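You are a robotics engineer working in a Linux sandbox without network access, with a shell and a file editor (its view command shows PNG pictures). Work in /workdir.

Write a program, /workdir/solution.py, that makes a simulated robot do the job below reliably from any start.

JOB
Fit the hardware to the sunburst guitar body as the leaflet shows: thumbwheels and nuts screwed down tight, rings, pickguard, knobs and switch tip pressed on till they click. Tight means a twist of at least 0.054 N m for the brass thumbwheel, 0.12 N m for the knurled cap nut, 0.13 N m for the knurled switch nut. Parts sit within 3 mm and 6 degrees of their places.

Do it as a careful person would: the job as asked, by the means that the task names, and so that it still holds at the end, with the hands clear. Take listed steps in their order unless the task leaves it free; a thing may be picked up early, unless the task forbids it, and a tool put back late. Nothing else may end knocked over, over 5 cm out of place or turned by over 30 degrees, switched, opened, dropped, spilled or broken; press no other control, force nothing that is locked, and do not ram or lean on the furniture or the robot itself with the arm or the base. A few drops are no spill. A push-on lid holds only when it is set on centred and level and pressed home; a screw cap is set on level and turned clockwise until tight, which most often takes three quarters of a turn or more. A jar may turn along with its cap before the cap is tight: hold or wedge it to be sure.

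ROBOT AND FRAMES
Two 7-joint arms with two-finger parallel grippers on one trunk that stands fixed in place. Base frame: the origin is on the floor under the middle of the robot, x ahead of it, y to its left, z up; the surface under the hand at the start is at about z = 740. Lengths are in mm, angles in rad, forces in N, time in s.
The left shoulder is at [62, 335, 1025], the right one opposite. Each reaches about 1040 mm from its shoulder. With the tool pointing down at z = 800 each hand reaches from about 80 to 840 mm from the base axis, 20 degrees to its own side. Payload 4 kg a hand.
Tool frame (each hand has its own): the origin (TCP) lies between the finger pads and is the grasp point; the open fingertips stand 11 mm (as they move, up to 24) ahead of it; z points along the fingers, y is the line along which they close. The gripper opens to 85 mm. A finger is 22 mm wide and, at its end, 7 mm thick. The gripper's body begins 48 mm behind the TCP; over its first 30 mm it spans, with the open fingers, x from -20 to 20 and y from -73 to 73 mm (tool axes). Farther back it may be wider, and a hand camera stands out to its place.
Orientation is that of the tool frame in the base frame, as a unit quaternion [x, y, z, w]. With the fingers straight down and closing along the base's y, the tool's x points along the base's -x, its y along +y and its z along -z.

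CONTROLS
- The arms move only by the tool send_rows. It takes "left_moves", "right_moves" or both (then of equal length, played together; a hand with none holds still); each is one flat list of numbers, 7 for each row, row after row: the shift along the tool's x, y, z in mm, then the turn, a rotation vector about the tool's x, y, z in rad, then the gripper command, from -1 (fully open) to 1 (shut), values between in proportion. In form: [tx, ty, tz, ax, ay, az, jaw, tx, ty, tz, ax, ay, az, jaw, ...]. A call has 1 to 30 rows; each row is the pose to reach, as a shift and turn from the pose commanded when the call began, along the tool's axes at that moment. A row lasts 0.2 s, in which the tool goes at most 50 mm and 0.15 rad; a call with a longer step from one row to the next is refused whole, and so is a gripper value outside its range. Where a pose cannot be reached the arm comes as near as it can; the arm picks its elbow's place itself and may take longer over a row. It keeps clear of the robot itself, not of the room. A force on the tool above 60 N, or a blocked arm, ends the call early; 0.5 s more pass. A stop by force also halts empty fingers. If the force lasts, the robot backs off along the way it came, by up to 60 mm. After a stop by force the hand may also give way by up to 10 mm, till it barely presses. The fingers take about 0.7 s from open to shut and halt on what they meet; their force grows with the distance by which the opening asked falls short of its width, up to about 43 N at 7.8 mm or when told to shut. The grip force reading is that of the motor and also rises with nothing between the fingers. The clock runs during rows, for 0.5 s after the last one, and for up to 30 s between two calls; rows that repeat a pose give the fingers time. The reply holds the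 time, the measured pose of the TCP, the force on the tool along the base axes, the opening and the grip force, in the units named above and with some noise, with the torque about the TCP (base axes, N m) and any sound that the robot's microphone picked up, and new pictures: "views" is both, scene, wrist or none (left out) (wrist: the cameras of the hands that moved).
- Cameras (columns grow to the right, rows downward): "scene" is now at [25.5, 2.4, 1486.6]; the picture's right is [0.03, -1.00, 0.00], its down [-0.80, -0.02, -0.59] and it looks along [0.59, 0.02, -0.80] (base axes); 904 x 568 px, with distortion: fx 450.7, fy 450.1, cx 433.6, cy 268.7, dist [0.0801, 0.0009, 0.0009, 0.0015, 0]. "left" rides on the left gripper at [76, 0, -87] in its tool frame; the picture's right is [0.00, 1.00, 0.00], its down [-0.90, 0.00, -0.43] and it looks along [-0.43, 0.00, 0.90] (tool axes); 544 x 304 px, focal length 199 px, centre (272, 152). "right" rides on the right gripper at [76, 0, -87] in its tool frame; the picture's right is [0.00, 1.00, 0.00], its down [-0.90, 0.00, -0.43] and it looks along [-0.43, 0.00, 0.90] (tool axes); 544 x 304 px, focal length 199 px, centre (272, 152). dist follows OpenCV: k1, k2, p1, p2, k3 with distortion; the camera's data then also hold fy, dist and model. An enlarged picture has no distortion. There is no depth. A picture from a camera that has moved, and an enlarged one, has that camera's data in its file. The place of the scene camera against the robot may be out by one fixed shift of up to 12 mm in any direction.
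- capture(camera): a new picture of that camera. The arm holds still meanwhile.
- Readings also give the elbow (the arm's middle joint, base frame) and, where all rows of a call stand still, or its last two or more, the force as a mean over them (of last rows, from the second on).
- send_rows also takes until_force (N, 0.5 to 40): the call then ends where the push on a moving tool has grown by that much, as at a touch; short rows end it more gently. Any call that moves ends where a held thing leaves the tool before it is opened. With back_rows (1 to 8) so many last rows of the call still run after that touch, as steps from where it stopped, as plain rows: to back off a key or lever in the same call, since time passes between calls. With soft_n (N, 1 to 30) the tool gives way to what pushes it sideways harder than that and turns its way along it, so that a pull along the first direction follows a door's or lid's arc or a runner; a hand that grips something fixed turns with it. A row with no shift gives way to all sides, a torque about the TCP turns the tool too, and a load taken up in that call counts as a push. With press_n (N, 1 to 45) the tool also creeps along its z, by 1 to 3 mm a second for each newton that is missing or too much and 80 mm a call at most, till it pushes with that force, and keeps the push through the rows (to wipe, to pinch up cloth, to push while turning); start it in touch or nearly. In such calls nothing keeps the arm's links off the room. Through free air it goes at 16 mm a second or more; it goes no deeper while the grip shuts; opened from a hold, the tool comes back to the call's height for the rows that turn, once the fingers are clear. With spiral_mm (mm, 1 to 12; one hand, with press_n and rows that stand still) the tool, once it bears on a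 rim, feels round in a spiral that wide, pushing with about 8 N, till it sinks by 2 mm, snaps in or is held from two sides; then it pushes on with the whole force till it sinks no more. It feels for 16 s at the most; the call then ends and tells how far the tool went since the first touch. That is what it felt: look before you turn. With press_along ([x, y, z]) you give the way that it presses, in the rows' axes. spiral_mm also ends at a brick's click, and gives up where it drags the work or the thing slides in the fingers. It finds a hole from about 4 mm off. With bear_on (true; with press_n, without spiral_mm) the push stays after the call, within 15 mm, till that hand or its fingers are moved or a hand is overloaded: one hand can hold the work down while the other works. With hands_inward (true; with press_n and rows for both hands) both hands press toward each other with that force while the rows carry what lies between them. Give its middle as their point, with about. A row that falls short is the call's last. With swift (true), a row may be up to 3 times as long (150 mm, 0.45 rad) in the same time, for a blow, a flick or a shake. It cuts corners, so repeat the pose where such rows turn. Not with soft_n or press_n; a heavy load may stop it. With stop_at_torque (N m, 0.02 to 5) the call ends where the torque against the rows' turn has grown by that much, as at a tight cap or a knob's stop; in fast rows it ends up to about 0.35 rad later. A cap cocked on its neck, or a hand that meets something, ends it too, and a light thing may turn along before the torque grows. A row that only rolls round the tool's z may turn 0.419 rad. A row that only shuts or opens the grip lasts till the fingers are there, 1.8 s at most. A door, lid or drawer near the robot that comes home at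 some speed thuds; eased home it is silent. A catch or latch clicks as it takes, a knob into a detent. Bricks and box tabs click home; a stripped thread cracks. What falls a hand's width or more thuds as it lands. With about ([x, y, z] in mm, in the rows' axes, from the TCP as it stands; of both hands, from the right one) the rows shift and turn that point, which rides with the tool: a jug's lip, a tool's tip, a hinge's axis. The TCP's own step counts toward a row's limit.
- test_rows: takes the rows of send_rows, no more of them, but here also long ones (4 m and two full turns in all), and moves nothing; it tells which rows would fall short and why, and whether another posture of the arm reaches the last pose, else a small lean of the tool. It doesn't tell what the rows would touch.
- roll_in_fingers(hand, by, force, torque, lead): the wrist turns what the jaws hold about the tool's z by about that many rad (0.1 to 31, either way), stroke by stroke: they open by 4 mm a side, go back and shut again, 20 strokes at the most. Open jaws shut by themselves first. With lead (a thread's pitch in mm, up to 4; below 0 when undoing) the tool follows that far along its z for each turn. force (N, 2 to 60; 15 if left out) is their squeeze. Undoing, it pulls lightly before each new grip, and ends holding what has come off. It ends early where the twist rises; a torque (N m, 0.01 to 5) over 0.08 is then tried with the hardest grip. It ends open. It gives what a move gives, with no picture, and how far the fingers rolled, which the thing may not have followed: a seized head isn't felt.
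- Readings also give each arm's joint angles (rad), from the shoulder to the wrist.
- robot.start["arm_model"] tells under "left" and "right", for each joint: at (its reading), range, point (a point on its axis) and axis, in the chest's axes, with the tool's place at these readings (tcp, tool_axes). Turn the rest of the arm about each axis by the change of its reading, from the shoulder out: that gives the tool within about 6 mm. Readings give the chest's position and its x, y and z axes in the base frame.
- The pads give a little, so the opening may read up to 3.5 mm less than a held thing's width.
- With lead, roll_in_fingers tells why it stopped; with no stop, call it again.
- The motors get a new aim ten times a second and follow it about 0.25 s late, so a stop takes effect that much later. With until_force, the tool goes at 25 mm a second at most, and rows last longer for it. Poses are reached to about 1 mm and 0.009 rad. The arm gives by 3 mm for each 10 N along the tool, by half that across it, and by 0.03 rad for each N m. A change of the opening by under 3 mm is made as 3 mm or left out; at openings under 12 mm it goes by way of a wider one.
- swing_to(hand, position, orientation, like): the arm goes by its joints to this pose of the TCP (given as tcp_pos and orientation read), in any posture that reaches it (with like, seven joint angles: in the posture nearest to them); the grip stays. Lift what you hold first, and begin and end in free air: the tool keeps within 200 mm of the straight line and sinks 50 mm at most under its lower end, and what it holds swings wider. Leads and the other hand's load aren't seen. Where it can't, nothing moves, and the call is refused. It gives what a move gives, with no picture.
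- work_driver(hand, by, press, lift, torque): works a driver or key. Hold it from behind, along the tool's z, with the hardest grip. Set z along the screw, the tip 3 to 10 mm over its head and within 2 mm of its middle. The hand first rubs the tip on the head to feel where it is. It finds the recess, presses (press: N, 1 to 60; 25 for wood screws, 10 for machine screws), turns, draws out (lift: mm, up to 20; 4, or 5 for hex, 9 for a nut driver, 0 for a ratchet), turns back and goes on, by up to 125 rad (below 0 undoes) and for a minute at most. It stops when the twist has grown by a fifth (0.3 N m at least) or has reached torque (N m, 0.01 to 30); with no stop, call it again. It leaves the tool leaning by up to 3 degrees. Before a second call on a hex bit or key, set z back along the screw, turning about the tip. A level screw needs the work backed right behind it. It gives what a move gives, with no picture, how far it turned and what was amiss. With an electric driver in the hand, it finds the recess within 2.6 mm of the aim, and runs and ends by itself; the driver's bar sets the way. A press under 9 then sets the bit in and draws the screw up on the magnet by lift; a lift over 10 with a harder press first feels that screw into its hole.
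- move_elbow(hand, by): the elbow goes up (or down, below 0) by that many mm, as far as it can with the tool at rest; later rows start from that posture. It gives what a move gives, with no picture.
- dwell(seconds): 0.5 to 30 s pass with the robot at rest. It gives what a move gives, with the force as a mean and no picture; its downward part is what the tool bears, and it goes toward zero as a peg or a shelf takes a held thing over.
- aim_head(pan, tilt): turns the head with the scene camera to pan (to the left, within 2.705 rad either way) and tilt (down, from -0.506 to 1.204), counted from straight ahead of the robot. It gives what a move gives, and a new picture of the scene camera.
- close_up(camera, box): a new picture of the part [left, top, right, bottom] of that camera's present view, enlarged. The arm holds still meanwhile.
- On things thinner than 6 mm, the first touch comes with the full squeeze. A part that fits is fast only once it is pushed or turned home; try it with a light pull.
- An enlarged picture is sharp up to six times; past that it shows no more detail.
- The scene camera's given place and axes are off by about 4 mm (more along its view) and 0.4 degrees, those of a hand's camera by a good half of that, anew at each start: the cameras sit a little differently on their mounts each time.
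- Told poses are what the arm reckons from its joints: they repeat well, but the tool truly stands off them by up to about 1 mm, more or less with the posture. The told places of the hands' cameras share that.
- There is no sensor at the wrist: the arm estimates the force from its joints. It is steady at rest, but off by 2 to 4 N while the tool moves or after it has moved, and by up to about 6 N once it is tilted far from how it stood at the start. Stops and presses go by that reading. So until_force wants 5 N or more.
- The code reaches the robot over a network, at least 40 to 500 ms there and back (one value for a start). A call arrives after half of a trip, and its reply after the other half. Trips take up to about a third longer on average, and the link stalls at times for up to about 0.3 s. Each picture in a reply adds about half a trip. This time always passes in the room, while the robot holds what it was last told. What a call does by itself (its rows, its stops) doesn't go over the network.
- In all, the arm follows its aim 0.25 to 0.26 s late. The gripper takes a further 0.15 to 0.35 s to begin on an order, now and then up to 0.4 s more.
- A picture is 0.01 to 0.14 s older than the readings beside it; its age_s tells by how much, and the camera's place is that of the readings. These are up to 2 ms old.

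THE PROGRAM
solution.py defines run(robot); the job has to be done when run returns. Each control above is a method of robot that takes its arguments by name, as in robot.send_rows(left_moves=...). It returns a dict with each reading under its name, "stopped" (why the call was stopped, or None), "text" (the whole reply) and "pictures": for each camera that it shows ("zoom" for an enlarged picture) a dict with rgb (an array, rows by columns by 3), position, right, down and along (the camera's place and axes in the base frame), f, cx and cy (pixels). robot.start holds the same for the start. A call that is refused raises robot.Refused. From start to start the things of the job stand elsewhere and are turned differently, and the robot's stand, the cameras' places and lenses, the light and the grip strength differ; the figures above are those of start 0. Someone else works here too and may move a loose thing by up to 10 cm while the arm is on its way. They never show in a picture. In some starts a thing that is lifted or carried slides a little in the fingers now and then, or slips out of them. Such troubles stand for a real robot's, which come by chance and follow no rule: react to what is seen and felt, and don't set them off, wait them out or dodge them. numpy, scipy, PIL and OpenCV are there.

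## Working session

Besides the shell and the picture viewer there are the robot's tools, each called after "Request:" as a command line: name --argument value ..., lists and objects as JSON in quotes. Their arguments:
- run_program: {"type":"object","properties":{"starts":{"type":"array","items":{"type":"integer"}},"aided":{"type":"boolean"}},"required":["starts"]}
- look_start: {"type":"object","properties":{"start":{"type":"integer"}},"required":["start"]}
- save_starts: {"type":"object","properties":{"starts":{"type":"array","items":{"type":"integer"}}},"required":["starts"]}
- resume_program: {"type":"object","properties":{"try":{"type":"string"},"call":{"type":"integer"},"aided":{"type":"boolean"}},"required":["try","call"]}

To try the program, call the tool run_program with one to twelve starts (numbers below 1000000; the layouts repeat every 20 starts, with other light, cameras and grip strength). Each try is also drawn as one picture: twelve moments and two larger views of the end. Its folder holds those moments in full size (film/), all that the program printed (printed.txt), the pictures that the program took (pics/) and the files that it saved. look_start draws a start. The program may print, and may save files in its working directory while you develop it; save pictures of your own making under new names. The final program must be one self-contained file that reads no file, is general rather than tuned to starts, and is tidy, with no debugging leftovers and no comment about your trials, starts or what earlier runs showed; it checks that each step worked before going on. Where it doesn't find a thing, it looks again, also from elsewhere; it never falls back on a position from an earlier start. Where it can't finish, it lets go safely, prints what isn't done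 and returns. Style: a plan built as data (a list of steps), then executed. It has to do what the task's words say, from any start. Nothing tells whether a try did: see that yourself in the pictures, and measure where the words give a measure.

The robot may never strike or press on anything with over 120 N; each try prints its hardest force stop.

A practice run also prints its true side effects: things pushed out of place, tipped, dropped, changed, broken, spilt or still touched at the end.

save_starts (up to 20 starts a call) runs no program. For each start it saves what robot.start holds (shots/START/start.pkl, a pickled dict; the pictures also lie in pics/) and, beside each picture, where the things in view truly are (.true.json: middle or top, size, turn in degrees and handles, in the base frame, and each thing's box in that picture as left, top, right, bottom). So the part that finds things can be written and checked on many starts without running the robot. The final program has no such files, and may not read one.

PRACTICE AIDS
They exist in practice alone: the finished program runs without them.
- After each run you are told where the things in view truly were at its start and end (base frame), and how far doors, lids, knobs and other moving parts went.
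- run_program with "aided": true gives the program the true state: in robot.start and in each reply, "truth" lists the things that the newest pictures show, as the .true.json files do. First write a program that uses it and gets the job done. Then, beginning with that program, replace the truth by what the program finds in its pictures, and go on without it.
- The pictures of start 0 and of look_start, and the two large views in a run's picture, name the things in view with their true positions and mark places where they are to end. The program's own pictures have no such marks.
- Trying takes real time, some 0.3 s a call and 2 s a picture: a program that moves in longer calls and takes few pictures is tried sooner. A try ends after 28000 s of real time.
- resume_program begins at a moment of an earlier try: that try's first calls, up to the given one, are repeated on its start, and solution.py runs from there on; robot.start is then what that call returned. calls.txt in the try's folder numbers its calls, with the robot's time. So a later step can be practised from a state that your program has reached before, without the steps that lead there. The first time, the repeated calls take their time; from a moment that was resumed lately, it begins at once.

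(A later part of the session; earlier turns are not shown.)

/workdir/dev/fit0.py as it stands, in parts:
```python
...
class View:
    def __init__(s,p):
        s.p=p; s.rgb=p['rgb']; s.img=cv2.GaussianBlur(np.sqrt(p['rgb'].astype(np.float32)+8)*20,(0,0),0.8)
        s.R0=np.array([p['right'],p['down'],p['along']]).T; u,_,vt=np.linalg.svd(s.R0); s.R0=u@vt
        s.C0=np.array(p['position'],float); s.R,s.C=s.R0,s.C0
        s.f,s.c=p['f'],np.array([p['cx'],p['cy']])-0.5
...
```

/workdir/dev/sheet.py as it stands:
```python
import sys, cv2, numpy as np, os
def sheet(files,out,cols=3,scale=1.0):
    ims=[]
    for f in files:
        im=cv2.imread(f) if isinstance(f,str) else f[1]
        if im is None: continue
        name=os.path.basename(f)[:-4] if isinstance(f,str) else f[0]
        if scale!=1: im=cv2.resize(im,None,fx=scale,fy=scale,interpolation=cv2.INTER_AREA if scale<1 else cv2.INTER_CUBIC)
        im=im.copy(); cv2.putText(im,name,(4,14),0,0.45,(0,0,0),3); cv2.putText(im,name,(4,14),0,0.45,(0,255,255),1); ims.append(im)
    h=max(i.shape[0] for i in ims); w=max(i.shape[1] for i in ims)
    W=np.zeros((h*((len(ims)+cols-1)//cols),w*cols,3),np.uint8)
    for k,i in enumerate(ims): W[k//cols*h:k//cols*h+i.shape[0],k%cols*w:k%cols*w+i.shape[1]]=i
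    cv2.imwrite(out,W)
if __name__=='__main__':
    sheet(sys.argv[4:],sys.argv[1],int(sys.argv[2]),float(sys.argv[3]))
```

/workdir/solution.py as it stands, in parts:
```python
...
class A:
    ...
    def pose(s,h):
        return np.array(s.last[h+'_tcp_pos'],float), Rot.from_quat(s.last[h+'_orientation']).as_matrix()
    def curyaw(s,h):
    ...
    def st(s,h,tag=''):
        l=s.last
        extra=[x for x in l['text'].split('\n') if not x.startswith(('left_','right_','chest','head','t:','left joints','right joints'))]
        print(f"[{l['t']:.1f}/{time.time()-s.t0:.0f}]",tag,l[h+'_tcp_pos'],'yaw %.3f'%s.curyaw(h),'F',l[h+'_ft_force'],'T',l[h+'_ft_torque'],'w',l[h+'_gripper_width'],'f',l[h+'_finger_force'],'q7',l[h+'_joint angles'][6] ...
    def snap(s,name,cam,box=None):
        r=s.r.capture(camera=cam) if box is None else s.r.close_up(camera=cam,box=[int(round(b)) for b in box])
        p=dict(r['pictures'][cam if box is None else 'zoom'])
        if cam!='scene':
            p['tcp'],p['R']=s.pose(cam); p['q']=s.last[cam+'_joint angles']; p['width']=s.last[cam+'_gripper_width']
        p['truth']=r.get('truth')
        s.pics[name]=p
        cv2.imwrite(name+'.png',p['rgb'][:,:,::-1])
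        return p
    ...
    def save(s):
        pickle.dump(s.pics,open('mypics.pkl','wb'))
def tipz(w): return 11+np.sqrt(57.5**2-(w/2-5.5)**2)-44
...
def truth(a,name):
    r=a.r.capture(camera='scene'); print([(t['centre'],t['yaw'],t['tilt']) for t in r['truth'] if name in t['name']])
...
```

```bash
mkdir -p /workdir/dev/src; cd /workdir; cat > dev/src/00_head.py <<'E'
import cv2
import numpy as np
from scipy.spatial.transform import Rotation

UP = np.array([0.0, 0.0, 1.0])
TABLE = 740.0


# ---------------------------------------------------------------- geometry

def unit(v):
    v = np.asarray(v, float)
    return v / (np.linalg.norm(v, axis=-1, keepdims=True) + 1e-12)


def frame(shift=(0, 0, 0), turn=(0, 0, 0)):
    """A 4 x 4 pose from a shift and a rotation vector."""
    pose = np.eye(4)
    pose[:3, :3] = cv2.Rodrigues(np.array(turn, float))[0]
    pose[:3, 3] = shift
    return pose


def spin(angle):
    return frame(turn=(0, 0, angle))


def moved(pose, shift):
    return frame(shift) @ pose


def placed(pose, position):
    return moved(pose, position - pose[:3, 3])


def carry(pose, points):
    return np.asarray(points, float) @ pose[:3, :3].T + pose[:3, 3]


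def inverse(pose):
    return np.linalg.inv(pose)


def turn_of(pose):
    return Rotation.from_matrix(pose[:3, :3]).as_rotvec()


def swing(a, b):
    """The shortest turn that takes direction a to direction b."""
    axis = np.cross(a, b)
    return frame(turn=unit(axis) * np.arctan2(np.linalg.norm(axis), np.dot(a, b)))


def tilt_of(pose):
    return float(np.arccos(np.clip(pose[2, 2], -1, 1)))


def gap(a, b):
    """Distance and angle between two poses."""
    return np.linalg.norm(a[:3, 3] - b[:3, 3]), np.linalg.norm(turn_of(inverse(a) @ b))


POINT_DOWN = frame(turn=(np.pi, 0, 0))
E
cat > /tmp/arm0.py <<'E'
import pickle, time
np.set_printoptions(precision=2,suppress=True,linewidth=200)
class Arm:
    def __init__(self, rig, name):
        self.rig, self.name = rig, name
        self.shoulder = np.add(rig.state["chest position"], rig.robot.start["arm_model"][name]["point"][1])
        self.opening = 85.0
    def read(self, key): return self.rig.state[f"{self.name}_{key}"]
    @property
    def pose(self): return frame(self.read("tcp_pos"), Rotation.from_quat(self.read("orientation")).as_rotvec())
    def posed(self, position, roll=0.0, axis=-UP):
        out = position - 310 * np.asarray(axis) - self.shoulder
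        return placed(swing(-UP, axis) @ spin(np.arctan2(out[1], out[0]) + roll) @ POINT_DOWN, position)
    def roll(self, pose):
        return -turn_of(inverse(self.posed(pose[:3, 3], 0.0, pose[:3, 2])) @ pose)[2]
    def span(self,pose): return np.linalg.norm(pose[:3,3]-310*pose[:3,2]-self.shoulder)
    def rows(self, poses):
        back = inverse(self.pose)
        return [float(v) for p in poses for v in (*(back @ p)[:3, 3], *turn_of(back @ p), 1 - 2 * self.opening / 85)]
    def send(self, poses, **o):
        self.rig.state = self.rig.robot.send_rows(**{self.name + "_moves": self.rows(poses)}, **o); return self.rig.state
    def path(self, stops):
        poses, a = [], self.pose
        for b in stops:
            ra, rb = self.roll(a), self.roll(b)
            at = lambda k: self.posed(a[:3, 3] + k * (b - a)[:3, 3], ra + k * (rb - ra), unit(a[:3, 2] + k * (b - a)[:3, 2]))
            fine = [at(k) for k in np.linspace(0, 1, 25)]
            cost = np.r_[0, np.cumsum([max(d / 45, t / 0.135, 1e-6) for d, t in map(gap, fine, fine[1:])])]
            marks = np.linspace(0, cost[-1], int(cost[-1]) + 2)[1:]
            poses += [at(k) for k in np.interp(marks, cost, np.linspace(0, 1, 25))]
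            a = b
        return poses
    def go(self,*stops,**o):
        P=self.path(stops)
        for i in range(0,len(P),30):
            r=self.send(P[i:i+30],**o)
            if r['stopped'] or 'out of reach' in r['text']: print('TROUBLE',r['text'][-400:]); break
class Rig:
    def __init__(s,robot):
        s.robot=robot; s.state=robot.start; s.L=Arm(s,'left'); s.R=Arm(s,'right'); s.pics={}; s.truth={}
    def snap(s,name,cam,box=None):
        r=s.robot.capture(camera=cam) if box is None else s.robot.close_up(camera=cam,box=[int(round(b)) for b in box])
        p=dict(r['pictures'][cam if box is None else 'zoom']); p['truth']=r.get('truth'); p['cam']=cam
        if cam!='scene': a=s.L if cam=='left' else s.R; p['tool']=a.pose; p['q']=a.read('joint angles'); p['width']=a.read('gripper_width')
        s.pics[name]=p; return p
    def zoomat(s,name,cam,pt,zoom):
        if cam=='scene':
            w=s.robot.start['pictures']['scene']; C=np.array(w['position']); M=np.array([w['right'],w['down'],w['along']])
        else:
            w=s.robot.start['pictures'][cam]; T=(s.L if cam=='left' else s.R).pose; C=carry(T,[76,0,-87]); M=np.array([[0,1,0],[-.903,0,-.43],[-.43,0,.903]])@T[:3,:3].T
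        v=M@(np.array(pt)-C); H,W=w['rgb'].shape[:2]; hw,hh=W/2/zoom,H/2/zoom
        u=np.clip(w['cx']+w['f']*v[0]/v[2],hw,W-hw); y=np.clip(w['cy']+w['f']*v[1]/v[2],hh,H-hh)
        return s.snap(name,cam,[u-hw,y-hh,u+hw,y+hh])
    def save(s): pickle.dump(s.pics,open('mypics.pkl','wb'))
E
cp /tmp/arm0.py dev/arm0.py
cat dev/src/00_head.py dev/arm0.py > solution.py; cat >> solution.py <<'E'
def run(robot):
    g=Rig(robot); a=g.R; t0=time.time()
    print({k:(v if k!='rgb' else v.shape) for k,v in robot.start['pictures']['scene'].items()})
    print(a.roll(a.pose), g.L.roll(g.L.pose))
    g.L.go(g.L.posed(np.array([400,520,1050.]),g.L.roll(g.L.pose)))
    T=a.posed(np.array([450,-200,900.]),2.0); a.go(T); print('target',T[:3,3])
    for i in range(8):
        a.send([a.pose]); print('still',a.pose[:3,3]-T[:3,3],turn_of(inverse(T)@a.pose)*1000)
    for i in range(4):
        robot.dwell(seconds=1); a.rig.state=robot.dwell(seconds=0.5); print('dwell',a.pose[:3,3]-T[:3,3],turn_of(inverse(T)@a.pose)*1000)
    for i in range(6):
        a.send([T]); print('correct',a.pose[:3,3]-T[:3,3],turn_of(inverse(T)@a.pose)*1000)
    for i in range(8):
        a.send([moved(a.pose,[0,0,10*(-1)**i])]); print('updown',a.pose[:3,3]-T[:3,3],turn_of(inverse(T)@a.pose)*1000)
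    for i in range(6):
        a.send([moved(a.pose,[40*(-1)**i,0,0])]); print('x',a.pose[:3,3]-T[:3,3],turn_of(inverse(T)@a.pose)*1000)
    r=robot.test_rows(right_moves=a.rows([T,a.posed(np.array([500,-200,800.]),1.0)])); print(r)
    r=robot.test_rows(right_moves=a.rows([T,a.posed(np.array([900,-200,800.]),1.0),a.posed(np.array([270,-330,760.]),1.0)])); print(r)
    r=robot.test_rows(right_moves=a.rows([T,a.posed(np.array([270,-330,760.]),1.0)])); print(r)
    P=np.array([400,-100,1000.])
    for nm,yaw in(('front',np.pi),('side',np.pi/2)):
        T=placed(swing(-UP,unit([0.8,0,-0.1]))@spin(yaw)@POINT_DOWN,np.array([620,-150,1150.]))
        T=placed(spin(yaw)@POINT_DOWN,P); a.go(T)
    # left camera looks at the right gripper
    for k,yaw in enumerate((np.pi/2,np.pi)):
        a.go(placed(spin(yaw)@POINT_DOWN,P))
        if k==0:
            TL=g.L.posed(np.array([400,130,1060.]),0,unit([0,-1,-0.47])); 
            x=unit([0,-0.47,1]); z=unit([0,-1,-0.47]); TL=np.eye(4); TL[:3,:3]=np.c_[x,np.cross(z,x),z]; TL=TL@frame(turn=(0,0.85,0)); TL[:3,3]=[400,130,1010]
            print(robot.test_rows(left_moves=g.L.rows([TL]))['text'])
            g.L.go(TL)
        for w in ((85,20) if k else (20,)):
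            a.opening=w; a.send([a.pose]); p=g.zoomat(f'grip{k}_{w}','left',P+[0,0,70],1.2); p['other']=a.pose; cv2.imwrite(f'grip{k}_{w}.png',p['rgb'][:,:,::-1])
    g.save()
E
```

```text
(no output)
```

Request:
run_program --starts '[0]' --aided true

```text
start 0: the program ran to its end; ended at 58 s after 53 calls; force stops 0; side effects: none; picture: runs/012_start0/film.png
truly, at the start (base frame, mm): chrome pickup middle [799.0, 328.0, 752.0], turned 19.0 degrees; chrome pickup middle [433.0, 298.0, 760.0], turned -8.0 degrees; saddle bridge middle [666.0, -414.0, 754.0], turned 66.0 degrees; tailpiece bar middle [645.0, -316.0, 754.0], turned 47.0 degrees; switch washer middle [555.0, -276.0, 756.0], turned -90.0 degrees; pickup ring middle [497.0, 506.0, 748.0], turned -125.0 degrees; pickup ring middle [416.0, 410.0, 752.0], turned 101.0 degrees; black pickguard middle [676.0, 372.0, 757.0], turned -90.0 degrees; brass thumbwheel middle [495.0, -321.0, 757.0], turned -90.0 degrees; knurled cap nut middle [614.0, -249.0, 754.0], turned -97.0 degrees; brass thumbwheel middle [495.0, -266.0, 757.0], turned -90.0 degrees; knurled cap nut middle [525.0, -489.0, 746.0], turned -45.0 degrees; gold volume knob middle [409.0, -470.0, 748.0], turned 134.0 degrees; gold volume knob middle [388.0, -313.0, 753.0], turned -102.0 degrees; black tone knob middle [659.0, -470.0, 748.0], turned -1.0 degrees; knurled switch nut middle [555.0, -331.0, 758.0], turned -90.0 degrees
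truly, at the end (base frame, mm): chrome pickup middle [799.0, 328.0, 752.0], turned 19.0 degrees; chrome pickup middle [433.0, 298.0, 760.0], turned -8.0 degrees; saddle bridge middle [666.0, -414.0, 754.0], turned 66.0 degrees; tailpiece bar middle [645.0, -316.0, 754.0], turned 47.0 degrees; switch washer middle [555.0, -276.0, 756.0], turned -90.0 degrees; pickup ring middle [497.0, 506.0, 748.0], turned -125.0 degrees; pickup ring middle [416.0, 410.0, 752.0], turned 101.0 degrees; black pickguard middle [676.0, 372.0, 757.0], turned -90.0 degrees; brass thumbwheel middle [495.0, -321.0, 757.0], turned -90.0 degrees; knurled cap nut middle [614.0, -249.0, 754.0], turned -97.0 degrees; brass thumbwheel middle [495.0, -266.0, 757.0], turned -90.0 degrees; knurled cap nut middle [525.0, -489.0, 746.0], turned -45.0 degrees; gold volume knob middle [409.0, -470.0, 748.0], turned 134.0 degrees; gold volume knob middle [388.0, -313.0, 753.0], turned -102.0 degrees; black tone knob middle [659.0, -470.0, 748.0], turned -1.0 degrees; knurled switch nut middle [555.0, -331.0, 758.0], turned -90.0 degrees
105 rad; no clear posture reaches the last pose from here; it does with the tool turned by [0.14, 0.227, 0.0] rad about the base axes)', 'truth': [{'name': 'chrome pickup', 'centre': [799.0, 328.0, 752.0], 'size': [38.0, 70.0, 24.0], 'yaw': 19.0, 'tilt': 0, 'foot_top_z': [740.0, 764.0]}, {'name': 'chrome pickup', 'centre': [433.0, 298.0, 760.0], 'size': [38.0, 70.0, 24.0], 'yaw': -8.0, 'tilt': 0, 'foot_top_z': [748.0, 772.0]}, {'name': 'saddle bridge', 'centre': [666.0, -414.0, 754.0], 'size': [13.0, 89.0, 14.0], 'yaw': 66.0, 'tilt': 22, 'foot_top_z': [739.0, 769.0]}, {'name': 'tailpiece bar', 'centre': [645.0, -316.0, 754.0], 'size': [19.0, 103.0, 12.0], 'yaw': 47.0, 'tilt':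 0, 'foot_top_z': [748.0, 760.0]}, {'name': 'switch washer', 'centre': [555.0, -276.0, 756.0], 'size': [34.0, 34.0, 2.0], 'yaw': -90.0, 'tilt': 0, 'foot_top_z': [755.0, 757.0]}, {'name': 'pickup ring', 'centre': [497.0, 506.0, 748.0], 'size': [47.0, 89.0, 8.0], 'yaw': -125.0, 'tilt': 6, 'foot_top_z': [740.0, 757.0]}, {'name': 'pickup ring', 'centre': [416.0, 410.0, 752.0], 'size': [47.0, 89.0, 8.0], 'yaw': 101.0, 'tilt': 0, 'foot_top_z': [748.0, 756.0]}, {'name': 'black pickguard', 'centre': [676.0, 372.0, 757.0], 'size': [140.0, 48.0, 3.0], 'yaw': -90.0, 'tilt': 0, 'foot_top_z': [756.0, 759.0]}, {'name': 'brass thumbwheel', 'centre': [495.0, -321.0, 757.0], 'size': [19.0, 19.0, 4.0], 'yaw': -90.0, 'tilt': 0, 'foot_top_z': [755.0, 759.0]}, {'name': 'knurled cap nut', 'centre': [614.0, -249.0, 754.0], 'size': [16.0, 16.0, 12.0], 'yaw': -97.0, 'tilt': 0, 'foot_top_z': [748.0, 760.0]}, {'name': 'brass thumbwheel', 'centre': [495.0, -266.0, 757.0], 'size': [19.0, 19.0, 4.0], 'yaw': -90.0, 'tilt': 0, 'foot_top_z': [755.0, 759.0]}, {'name': 'knurled cap nut', 'centre': [525.0, -489.0, 746.0], 'size': [16.0, 16.0, 12.0], 'yaw': -45.0, 'tilt': 0, 'foot_top_z': [740.0, 752.0]}, {'name': 'gold volume knob', 'centre': [409.0, -470.0, 748.0], 'size': [25.0, 25.0, 15.0], 'yaw': 134.0, 'tilt': 0, 'foot_top_z': [740.0, 755.0]}, {'name': 'gold volume knob', 'centre': [388.0, -313.0, 753.0], 'size': [25.0, 25.0, 15.0], 'yaw': -102.0, 'tilt': 32, 'foot_top_z': [738.0, 767.0]}, {'name': 'black tone knob', 'centre': [659.0, -470.0, 748.0], 'size': [25.0, 25.0, 15.0], 'yaw': -1.0, 'tilt': 0, 'foot_top_z': [740.0, 755.0]}, {'name': 'knurled switch nut', 'centre': [555.0, -331.0, 758.0], 'size': [19.0, 19.0, 6.0], 'yaw': -90.0, 'tilt': 0, 'foot_top_z': [755.0, 761.0]}], 'pictures': {}}
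every row is in reach
```

```bash
cd /workdir; grep -v "^{'stopped" runs/012_start0/printed.txt | cut -c1-330; grep "^{'stopped" runs/012_start0/printed.txt | sed "s/'truth.*//" | cut -c1-700; cd runs/012_start0; python3 ../../dev/sheet.py /tmp/s.png 2 1.5 grip*.png
```

```text
{'position': array([  25.5,    2.4, 1486.6]), 'right': array([ 0.03, -1.  ,  0.  ]), 'down': array([-0.8 , -0.02, -0.59]), 'along': array([ 0.59,  0.02, -0.8 ]), 'f': 450.7, 'cx': 433.6, 'cy': 268.7, 'fy': 450.1, 'dist': array([0.08, 0.  , 0.  , 0.  , 0.  ]), 'model': 'radial', 'age_s': 0.11, 'rgb': (568, 904, 3)}
3.0887598458489274 -2.578892116396513
target [ 450. -200.  900.]
still [ 0.   0.1 -0.4] [ 2.89 -3.42 -1.87]
still [ 0.1  0.1 -0.3] [ 2.89 -3.42 -1.87]
still [ 0.1  0.1 -0.4] [ 2.89 -3.42 -1.87]
still [ 0.1  0.1 -0.4] [ 2.89 -3.42 -1.87]
still [ 0.1  0.1 -0.4] [ 2.89 -3.42 -1.87]
still [ 0.1  0.1 -0.4] [ 2.89 -3.42 -1.87]
still [ 0.1  0.1 -0.4] [ 2.89 -3.42 -1.87]
still [ 0.1  0.1 -0.4] [ 2.89 -3.42 -1.87]
dwell [ 0.1  0.1 -0.4] [ 2.89 -3.42 -1.87]
dwell [ 0.1  0.1 -0.4] [ 2.89 -3.42 -1.87]
dwell [ 0.1  0.1 -0.4] [ 2.89 -3.42 -1.87]
dwell [ 0.1  0.1 -0.4] [ 2.89 -3.42 -1.87]
correct [ 0.4 -0.2  0.8] [-2.89  3.42  7.06]
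correct [ 0.2  0.  -0.4] [-2.89  3.42 -1.87]
correct [ 0.2  0.1 -0.3] [ 2.89 -3.42 -1.87]
correct [-0.3 -0.2  0.5] [ 2.89 -3.42 -3.71]
correct [-0.3 -0.1 -0.7] [-2.88  3.42  4.43]
correct [-0.2  0.   0.6] [ 1.05 -2.63 -1.87]
updown [ 0.2  0.1 11. ] [ 1.05 -2.63 -1.87]
updown [0.1 0.4 0.2] [ 2.89 -3.42 -3.71]
updown [-0.1  0.2 10.2] [ 2.89 -3.42 -1.87]
updown [0.2 0.1 0.5] [ 2.89 -3.42 -1.87]
updown [-0.1  0.1 10.1] [ 2.89 -3.42 -1.87]
updown [-0.3  0.1  0.6] [ 2.89 -3.42 -1.87]
updown [-0.4  0.2 10.6] [ 2.89 -3.42 -1.87]
updown [ 0.2  0.3 -0.2] [ 3.68 -1.58 -1.87]
x [39.8  0.6  0.5] [ 4.47  0.26 -1.87]
x [ 0.2 -0.3  0.2] [-0.53 -6.31 -3.71]
x [40.1  0.5 -0.4] [ 4.47  0.26 -1.87]
x [0.1 0.1 0.5] [ 1.31 -7.09 -1.87]
x [40.1  0.3 -0.5] [ 4.47  0.26 -1.87]
x [-0.2  0.1 -0.5] [-0.53 -6.3  -1.87]
every row is in reach
{'stopped': None, 'text': 'every row is in reach', 'every row is in reach': '', 
{'stopped': None, 'text': 'right hand would fall short: row 2, 3 (row 2: joint 4 at its end (1 is at the shoulder); short by 128.0 mm and 0.314 rad; no clear posture reaches the last pose from here; it does with the tool turned by [0.14, 0.227, 0.0] rad about the base axes)', 'right hand would fall short': 'row 2, 3 (row 2: joint 4 at its end (1 is at the shoulder); short by 128.0 mm and 0.314 rad; no clear posture reaches the last pose from here; it does with the tool turned by [0.14, 0.227, 0.0] rad about the base axes)', 
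{'stopped': None, 'text': 'right hand would fall short: row 2 (row 2: joint 4 at its end (1 is at the shoulder); short by 21.0 mm and 0.105 rad; no clear posture reaches the last pose from here; it does with the tool turned by [0.14, 0.227, 0.0] rad about the base axes)', 'right hand would fall short': 'row 2 (row 2: joint 4 at its end (1 is at the shoulder); short by 21.0 mm and 0.105 rad; no clear posture reaches the last pose from here; it does with the tool turned by [0.14, 0.227, 0.0] rad about the base axes)', 
```

View /tmp/s.png

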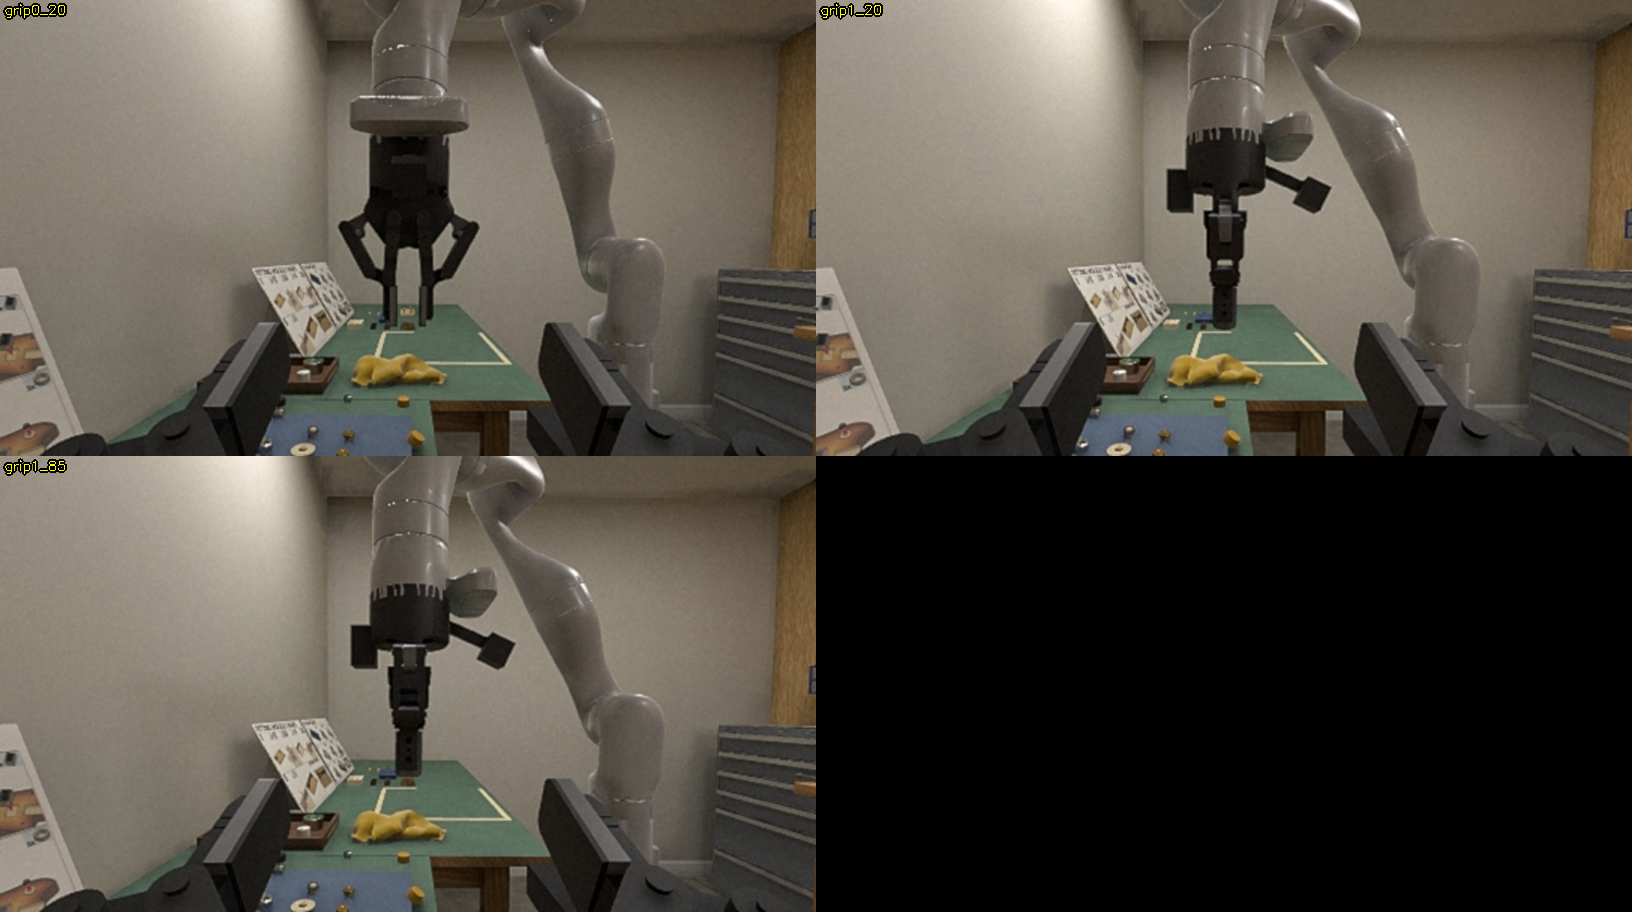

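```bash
cd /workdir; cat dev/src/00_head.py dev/arm0.py > solution.py; cat >> solution.py <<'E'
def note(g,p):
    for t in p['truth'] or []:
        if 'centre' in t: g.truth[(t['name'],tuple(np.round(np.array(t['centre'])/8)))]=t
def view_pose(a,pt,lat,off,sign):
    pos=np.r_[pt[:2],865.]
    for i in range(3):
        T=a.posed(pos,2.6*sign); pos=np.r_[pt[:2],865.]-T[:3,:3]@[15,lat,0]
    if -275<pos[1]-off[1]<365: pos[0]=min(pos[0],720+off[0])
    out=unit(np.r_[(pos-a.shoulder)[:2],0])
    while a.span(a.posed(pos))>708: pos-=5*out
    while a.span(a.posed(pos))<290: pos+=5*out
    return a.posed(pos,2.6*sign)
def travel(a,T,off):
    P=a.pose; st=[]
    for Q in(P,T):
        if Q[0,3]>660+off[0]:
            p=Q[:3,3].copy(); p[0]=660+off[0]; st.append(a.posed(p,a.roll(Q)))
    a.go(*st,T)
def run(robot):
    g=Rig(robot); t0=time.time()
    print('start',robot.start['left_tcp_pos'],robot.start['right_tcp_pos'],robot.start['chest position'],robot.start['head pan, tilt'])
    park=lambda a:a.posed(np.array([380,520*(1 if a is g.L else -1),1050.]),np.clip(a.roll(a.pose),-2.6,2.6))
    for a in(g.L,g.R): a.go(park(a))
    note(g,g.snap('full','scene'))
    for nm,pt in(('sl',[520,400,750]),('sm',[520,-50,750]),('sr',[520,-480,750])): note(g,g.zoomat(nm,'scene',pt,2.5))
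    off=np.array([t['centre'] for t in g.truth.values() if t['name']=='switch washer'][0])-[555,-276,756]
    g.zoomat('leaf','scene',np.array([811,47,865])+off,4.5)
    if not any('tip' in k[0] for k in g.truth):
        for pt in([400,-300,750],[720,-330,750],[400,-480,750],[720,-500,750]):
            note(g,g.zoomat('tipsearch%d_%d'%tuple(pt[:2]),'scene',np.array(pt)+off,5))
            if any('tip' in k[0] for k in g.truth): break
    T=list(g.truth.values()); pickle.dump(dict(things=T,off=off),open('things.pkl','wb'))
    for a,c in((g.R,[530,0,785]),(g.L,[530,100,785])):
        c=np.array(c)+off; s=np.sign(a.roll(a.pose))
        while a.span(a.posed(c+[0,0,70]))>705: c=c-5*unit(np.r_[(c-a.shoulder)[:2],0])
        for k,roll in enumerate((2.4,0.3,-1.8)):
            a.go(a.posed(c+[0,0,70],roll*s)); g.zoomat(f'cal_{a.name}_{k}',a.name,c,2)
        s=-s
        todo=[t for t in T if (t['centre'][1]>off[1])==(a is g.L) and any(n in t['name'] for n in('pick','ring','bridge','tail','nut','knob','tip','wheel','washer'))]
        i=0
        while todo:
            t=min(todo,key=lambda t:np.linalg.norm(np.array(t['centre'])-a.pose[:3,3])); todo.remove(t); pt=np.array(t['centre']); i+=1
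            zoom=6 if max(t['size'])<40 else 2.2 if max(t['size'])>120 else 2.8
            lats=(45,-45) if (inverse(a.pose)@np.r_[pt,1])[1]>0 else (-45,45)
            for k,lat in enumerate(lats):
                travel(a,view_pose(a,pt,lat,off,s),off); p=g.zoomat(f'{a.name}_{i}_{k}',a.name,pt,zoom); p['thing']=t
        travel(a,a.posed(np.array([500,380*(1 if a is g.L else -1),1000.])+off,2.6*s),off); g.zoomat(f'wide_{a.name}',a.name,a.pose[:3,3]-[0,0,250],1.2)
        a.go(park(a))
    g.save(); print('real',time.time()-t0)
E
```

```text
(no output)
```

Request:
run_program --starts '[1,3,4,16]' --aided true

```text
start 1: the program ran to its end; ended at 93 s after 93 calls; force stops 0; side effects: none; picture: runs/013_start1/film.png
truly, at the start (base frame, mm): chrome pickup middle [486.0, 269.0, 760.0], turned -88.0 degrees; chrome pickup middle [488.0, 151.0, 760.0], turned 92.0 degrees; saddle bridge middle [651.0, -500.0, 755.0], turned -179.0 degrees; tailpiece bar middle [812.0, -436.0, 750.0], turned -103.0 degrees; switch washer middle [610.0, -425.0, 756.0], turned -90.0 degrees; pickup ring middle [624.0, 277.0, 752.0], turned 2.0 degrees; pickup ring middle [603.0, 182.0, 752.0], turned -88.0 degrees; black pickguard middle [713.0, 227.0, 757.0], turned -88.0 degrees; brass thumbwheel middle [550.0, -470.0, 757.0], turned -90.0 degrees; knurled cap nut middle [456.0, -420.0, 754.0], turned 160.0 degrees; brass thumbwheel middle [550.0, -415.0, 757.0], turned -90.0 degrees; knurled cap nut middle [576.0, -636.0, 746.0], turned 59.0 degrees; gold volume knob middle [499.0, -511.0, 756.0], turned -167.0 degrees; gold volume knob middle [713.0, -399.0, 756.0], turned 101.0 degrees; black tone knob middle [692.0, -582.0, 748.0], turned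 -67.0 degrees; knurled switch nut middle [610.0, -480.0, 758.0], turned -90.0 degrees
truly, at the end (base frame, mm): chrome pickup middle [486.0, 269.0, 760.0], turned -88.0 degrees; chrome pickup middle [488.0, 151.0, 760.0], turned 92.0 degrees; saddle bridge middle [651.0, -500.0, 755.0], turned -179.0 degrees; tailpiece bar middle [812.0, -436.0, 750.0], turned -103.0 degrees; switch washer middle [610.0, -425.0, 756.0], turned -90.0 degrees; pickup ring middle [624.0, 277.0, 752.0], turned 2.0 degrees; pickup ring middle [603.0, 182.0, 752.0], turned -88.0 degrees; black pickguard middle [713.0, 227.0, 757.0], turned -88.0 degrees; brass thumbwheel middle [550.0, -470.0, 757.0], turned -90.0 degrees; knurled cap nut middle [456.0, -420.0, 754.0], turned 160.0 degrees; brass thumbwheel middle [550.0, -415.0, 757.0], turned -90.0 degrees; knurled cap nut middle [576.0, -636.0, 746.0], turned 59.0 degrees; gold volume knob middle [499.0, -511.0, 756.0], turned -167.0 degrees; gold volume knob middle [713.0, -399.0, 756.0], turned 101.0 degrees; black tone knob middle [692.0, -582.0, 748.0], turned -67.0 degrees; knurled switch nut middle [610.0, -480.0, 758.0], turned -90.0 degrees
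tilt: [-0.197, 0.883]
TROUBLE 6, 1.588, 1.927, 3.063]
right_elbow: [470.9, -417.9, 1048.0]
right hand out of reach, approached as far as the arm can: row 1 (row 1: joint 7 at its end (1 is at the shoulder); short by 13.0 mm and 0.14 rad)
right joints allow a turn about the tool's z of: [6.109, 0.0]
chest position: [0.1, 0.1, 1024.7]
chest axes: [[1.0, 0.0, 0.0], [0.0, 1.0, 0.0], [0.0, 0.0, 1.0]]
head pan, tilt: [-0.197, 0.883]
TROUBLE 6, 1.588, 1.927, 3.063]
right_elbow: [470.9, -417.9, 1048.0]
right hand out of reach, approached as far as the arm can: row 1 (row 1: joint 7 at its end (1 is at the shoulder); short by 14.0 mm and 0.14 rad)
right joints allow a turn about the tool's z of: [6.109, 0.0]
chest position: [0.1, 0.1, 1024.7]
chest axes: [[1.0, 0.0, 0.0], [0.0, 1.0, 0.0], [0.0, 0.0, 1.0]]
head pan, tilt: [-0.197, 0.883]
TROUBLE 6, 1.588, 1.927, 3.063]
right_elbow: [470.9, -417.9, 1048.0]
right hand out of reach, approached as far as the arm can: row 1 (row 1: joint 7 at its end (1 is at the shoulder); short by 15.0 mm and 0.14 rad)
right joints allow a turn about the tool's z of: [6.109, 0.0]
chest position: [0.1, 0.1, 1024.7]
chest axes: [[1.0, 0.0, 0.0], [0.0, 1.0, 0.0], [0.0, 0.0, 1.0]]
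head pan, tilt: [-0.197, 0.883]
TROUBLE 6, 1.588, 1.927, 3.063]
right_elbow: [470.9, -417.9, 1048.0]
right hand out of reach, approached as far as the arm can: row 1 (row 1: joint 7 at its end (1 is at the shoulder); short by 16.0 mm and 0.14 rad)
right joints allow a turn about the tool's z of: [6.109, 0.0]
chest position: [0.1, 0.1, 1024.7]
chest axes: [[1.0, 0.0, 0.0], [0.0, 1.0, 0.0], [0.0, 0.0, 1.0]]
head pan, tilt: [-0.197, 0.883]
TROUBLE 6, 1.588, 1.927, 3.063]
right_elbow: [470.9, -417.9, 1048.0]
right hand out of reach, approached as far as the arm can: row 1 (row 1: joint 7 at its end (1 is at the shoulder); short by 17.0 mm and 0.14 rad)
right joints allow a turn about the tool's z of: [6.109, 0.0]
chest position: [0.1, 0.1, 1024.7]
chest axes: [[1.0, 0.0, 0.0], [0.0, 1.0, 0.0], [0.0, 0.0, 1.0]]
head pan, tilt: [-0.197, 0.883]
TROUBLE 6, 1.588, 1.927, 3.063]
right_elbow: [470.9, -417.9, 1048.0]
right hand out of reach, approached as far as the arm can: row 1 (row 1: joint 7 at its end (1 is at the shoulder); short by 13.0 mm and 0.14 rad)
right joints allow a turn about the tool's z of: [6.109, 0.0]
chest position: [0.1, 0.1, 1024.7]
chest axes: [[1.0, 0.0, 0.0], [0.0, 1.0, 0.0], [0.0, 0.0, 1.0]]
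head pan, tilt: [-0.197, 0.883]
real 178.99571347236633

start 3: the program ran to its end; ended at 105 s after 93 calls; force stops 0; side effects: none; picture: runs/013_start3/film.png
truly, at the start (base frame, mm): chrome pickup middle [399.0, 412.0, 760.0], turned 77.0 degrees; chrome pickup middle [544.0, 500.0, 752.0], turned 84.0 degrees; saddle bridge middle [337.0, -496.0, 747.0], turned 78.0 degrees; tailpiece bar middle [560.0, -432.0, 751.0], turned 36.0 degrees; switch washer middle [460.0, -275.0, 756.0], turned -90.0 degrees; pickup ring middle [711.0, 323.0, 744.0], turned -91.0 degrees; pickup ring middle [677.0, 450.0, 744.0], turned 162.0 degrees; black pickguard middle [576.0, 372.0, 757.0], turned -90.0 degrees; brass thumbwheel middle [400.0, -320.0, 757.0], turned -90.0 degrees; knurled cap nut middle [456.0, -458.0, 746.0], turned 135.0 degrees; brass thumbwheel middle [400.0, -265.0, 757.0], turned -90.0 degrees; knurled cap nut middle [297.0, -440.0, 746.0], turned -117.0 degrees; gold volume knob middle [311.0, -394.0, 756.0], turned 110.0 degrees; gold volume knob middle [396.0, -374.0, 756.0], turned -85.0 degrees; black tone knob middle [653.0, -279.0, 748.0], turned 97.0 degrees; knurled switch nut middle [460.0, -330.0, 758.0], turned -90.0 degrees
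truly, at the end (base frame, mm): chrome pickup middle [399.0, 412.0, 760.0], turned 77.0 degrees; chrome pickup middle [544.0, 500.0, 752.0], turned 84.0 degrees; saddle bridge middle [337.0, -496.0, 747.0], turned 78.0 degrees; tailpiece bar middle [560.0, -432.0, 751.0], turned 36.0 degrees; switch washer middle [460.0, -275.0, 756.0], turned -90.0 degrees; pickup ring middle [711.0, 323.0, 744.0], turned -91.0 degrees; pickup ring middle [677.0, 450.0, 744.0], turned 162.0 degrees; black pickguard middle [576.0, 372.0, 757.0], turned -90.0 degrees; brass thumbwheel middle [400.0, -320.0, 757.0], turned -90.0 degrees; knurled cap nut middle [456.0, -458.0, 746.0], turned 135.0 degrees; brass thumbwheel middle [400.0, -265.0, 757.0], turned -90.0 degrees; knurled cap nut middle [297.0, -440.0, 746.0], turned -117.0 degrees; gold volume knob middle [311.0, -394.0, 756.0], turned 110.0 degrees; gold volume knob middle [396.0, -374.0, 756.0], turned -85.0 degrees; black tone knob middle [653.0, -279.0, 748.0], turned 97.0 degrees; knurled switch nut middle [460.0, -330.0, 758.0], turned -90.0 degrees
start [445.8, 111.6, 1044.9] [448.6, -306.8, 1037.2] [0.0, 0.1, 1024.7] [-0.077, 1.014]
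real 192.22762250900269

start 4: the program ran to its end; ended at 111 s after 93 calls; force stops 0; side effects: none; picture: runs/013_start4/film.png
truly, at the start (base frame, mm): chrome pickup middle [785.0, 223.0, 752.0], turned 167.0 degrees; chrome pickup middle [545.0, 410.0, 752.0], turned 86.0 degrees; saddle bridge middle [669.0, -369.0, 755.0], turned 127.0 degrees; tailpiece bar middle [801.0, -374.0, 746.0], turned 132.0 degrees; switch washer middle [560.0, -375.0, 756.0], turned -90.0 degrees; pickup ring middle [581.0, 310.0, 752.0], turned -70.0 degrees; pickup ring middle [457.0, 349.0, 752.0], turned 8.0 degrees; black pickguard middle [676.0, 272.0, 757.0], turned -90.0 degrees; brass thumbwheel middle [500.0, -420.0, 757.0], turned -90.0 degrees; knurled cap nut middle [426.0, -565.0, 746.0], turned 131.0 degrees; brass thumbwheel middle [500.0, -365.0, 757.0], turned -90.0 degrees; knurled cap nut middle [480.0, -317.0, 748.0], turned 2.0 degrees; gold volume knob middle [515.0, -566.0, 748.0], turned 5.0 degrees; gold volume knob middle [684.0, -484.0, 756.0], turned -93.0 degrees; black tone knob middle [400.0, -519.0, 752.0], turned -2.0 degrees; knurled switch nut middle [560.0, -430.0, 758.0], turned -90.0 degrees
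truly, at the end (base frame, mm): chrome pickup middle [785.0, 223.0, 752.0], turned 167.0 degrees; chrome pickup middle [545.0, 410.0, 752.0], turned 86.0 degrees; saddle bridge middle [669.0, -369.0, 755.0], turned 127.0 degrees; tailpiece bar middle [801.0, -374.0, 746.0], turned 132.0 degrees; switch washer middle [560.0, -375.0, 756.0], turned -90.0 degrees; pickup ring middle [581.0, 310.0, 752.0], turned -70.0 degrees; pickup ring middle [457.0, 349.0, 752.0], turned 8.0 degrees; black pickguard middle [676.0, 272.0, 757.0], turned -90.0 degrees; brass thumbwheel middle [500.0, -420.0, 757.0], turned -90.0 degrees; knurled cap nut middle [426.0, -565.0, 746.0], turned 131.0 degrees; brass thumbwheel middle [500.0, -365.0, 757.0], turned -90.0 degrees; knurled cap nut middle [480.0, -317.0, 748.0], turned 2.0 degrees; gold volume knob middle [515.0, -566.0, 748.0], turned 5.0 degrees; gold volume knob middle [684.0, -484.0, 756.0], turned -93.0 degrees; black tone knob middle [400.0, -519.0, 752.0], turned -2.0 degrees; knurled switch nut middle [560.0, -430.0, 758.0], turned -90.0 degrees
start [542.4, 30.7, 1073.4] [434.8, -326.6, 1050.0] [0.0, -0.0, 1024.9] [-0.066, 0.904]
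real 194.13450503349304

start 16: the program ran to its end; ended at 92 s after 93 calls; force stops 0; side effects: none; picture: runs/013_start16/film.png
truly, at the start (base frame, mm): chrome pickup middle [400.0, 402.0, 752.0], turned 101.0 degrees; chrome pickup middle [422.0, 282.0, 760.0], turned -166.0 degrees; saddle bridge middle [746.0, -420.0, 752.0], turned 74.0 degrees; tailpiece bar middle [494.0, -581.0, 746.0], turned -46.0 degrees; switch washer middle [560.0, -375.0, 756.0], turned -90.0 degrees; pickup ring middle [576.0, 404.0, 744.0], turned -96.0 degrees; pickup ring middle [798.0, 246.0, 744.0], turned -39.0 degrees; black pickguard middle [676.0, 272.0, 757.0], turned -90.0 degrees; brass thumbwheel middle [500.0, -420.0, 757.0], turned -90.0 degrees; knurled cap nut middle [741.0, -333.0, 746.0], turned 51.0 degrees; brass thumbwheel middle [500.0, -365.0, 757.0], turned -90.0 degrees; knurled cap nut middle [657.0, -478.0, 754.0], turned 60.0 degrees; gold volume knob middle [411.0, -317.0, 753.0], turned 2.0 degrees; gold volume knob middle [368.0, -470.0, 748.0], turned -171.0 degrees; black tone knob middle [606.0, -443.0, 756.0], turned -105.0 degrees; knurled switch nut middle [560.0, -430.0, 758.0], turned -90.0 degrees
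truly, at the end (base frame, mm): chrome pickup middle [400.0, 402.0, 752.0], turned 101.0 degrees; chrome pickup middle [422.0, 282.0, 760.0], turned -166.0 degrees; saddle bridge middle [746.0, -420.0, 752.0], turned 74.0 degrees; tailpiece bar middle [494.0, -581.0, 746.0], turned -46.0 degrees; switch washer middle [560.0, -375.0, 756.0], turned -90.0 degrees; pickup ring middle [576.0, 404.0, 744.0], turned -96.0 degrees; pickup ring middle [798.0, 246.0, 744.0], turned -39.0 degrees; black pickguard middle [676.0, 272.0, 757.0], turned -90.0 degrees; brass thumbwheel middle [500.0, -420.0, 757.0], turned -90.0 degrees; knurled cap nut middle [741.0, -333.0, 746.0], turned 51.0 degrees; brass thumbwheel middle [500.0, -365.0, 757.0], turned -90.0 degrees; knurled cap nut middle [657.0, -478.0, 754.0], turned 60.0 degrees; gold volume knob middle [411.0, -317.0, 753.0], turned 2.0 degrees; gold volume knob middle [368.0, -470.0, 748.0], turned -171.0 degrees; black tone knob middle [606.0, -443.0, 756.0], turned -105.0 degrees; knurled switch nut middle [560.0, -430.0, 758.0], turned -90.0 degrees
start [450.0, 96.6, 1040.2] [499.8, -439.5, 1006.6] [-0.0, 0.0, 1024.9] [-0.155, 0.963]
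real 179.91196584701538
```

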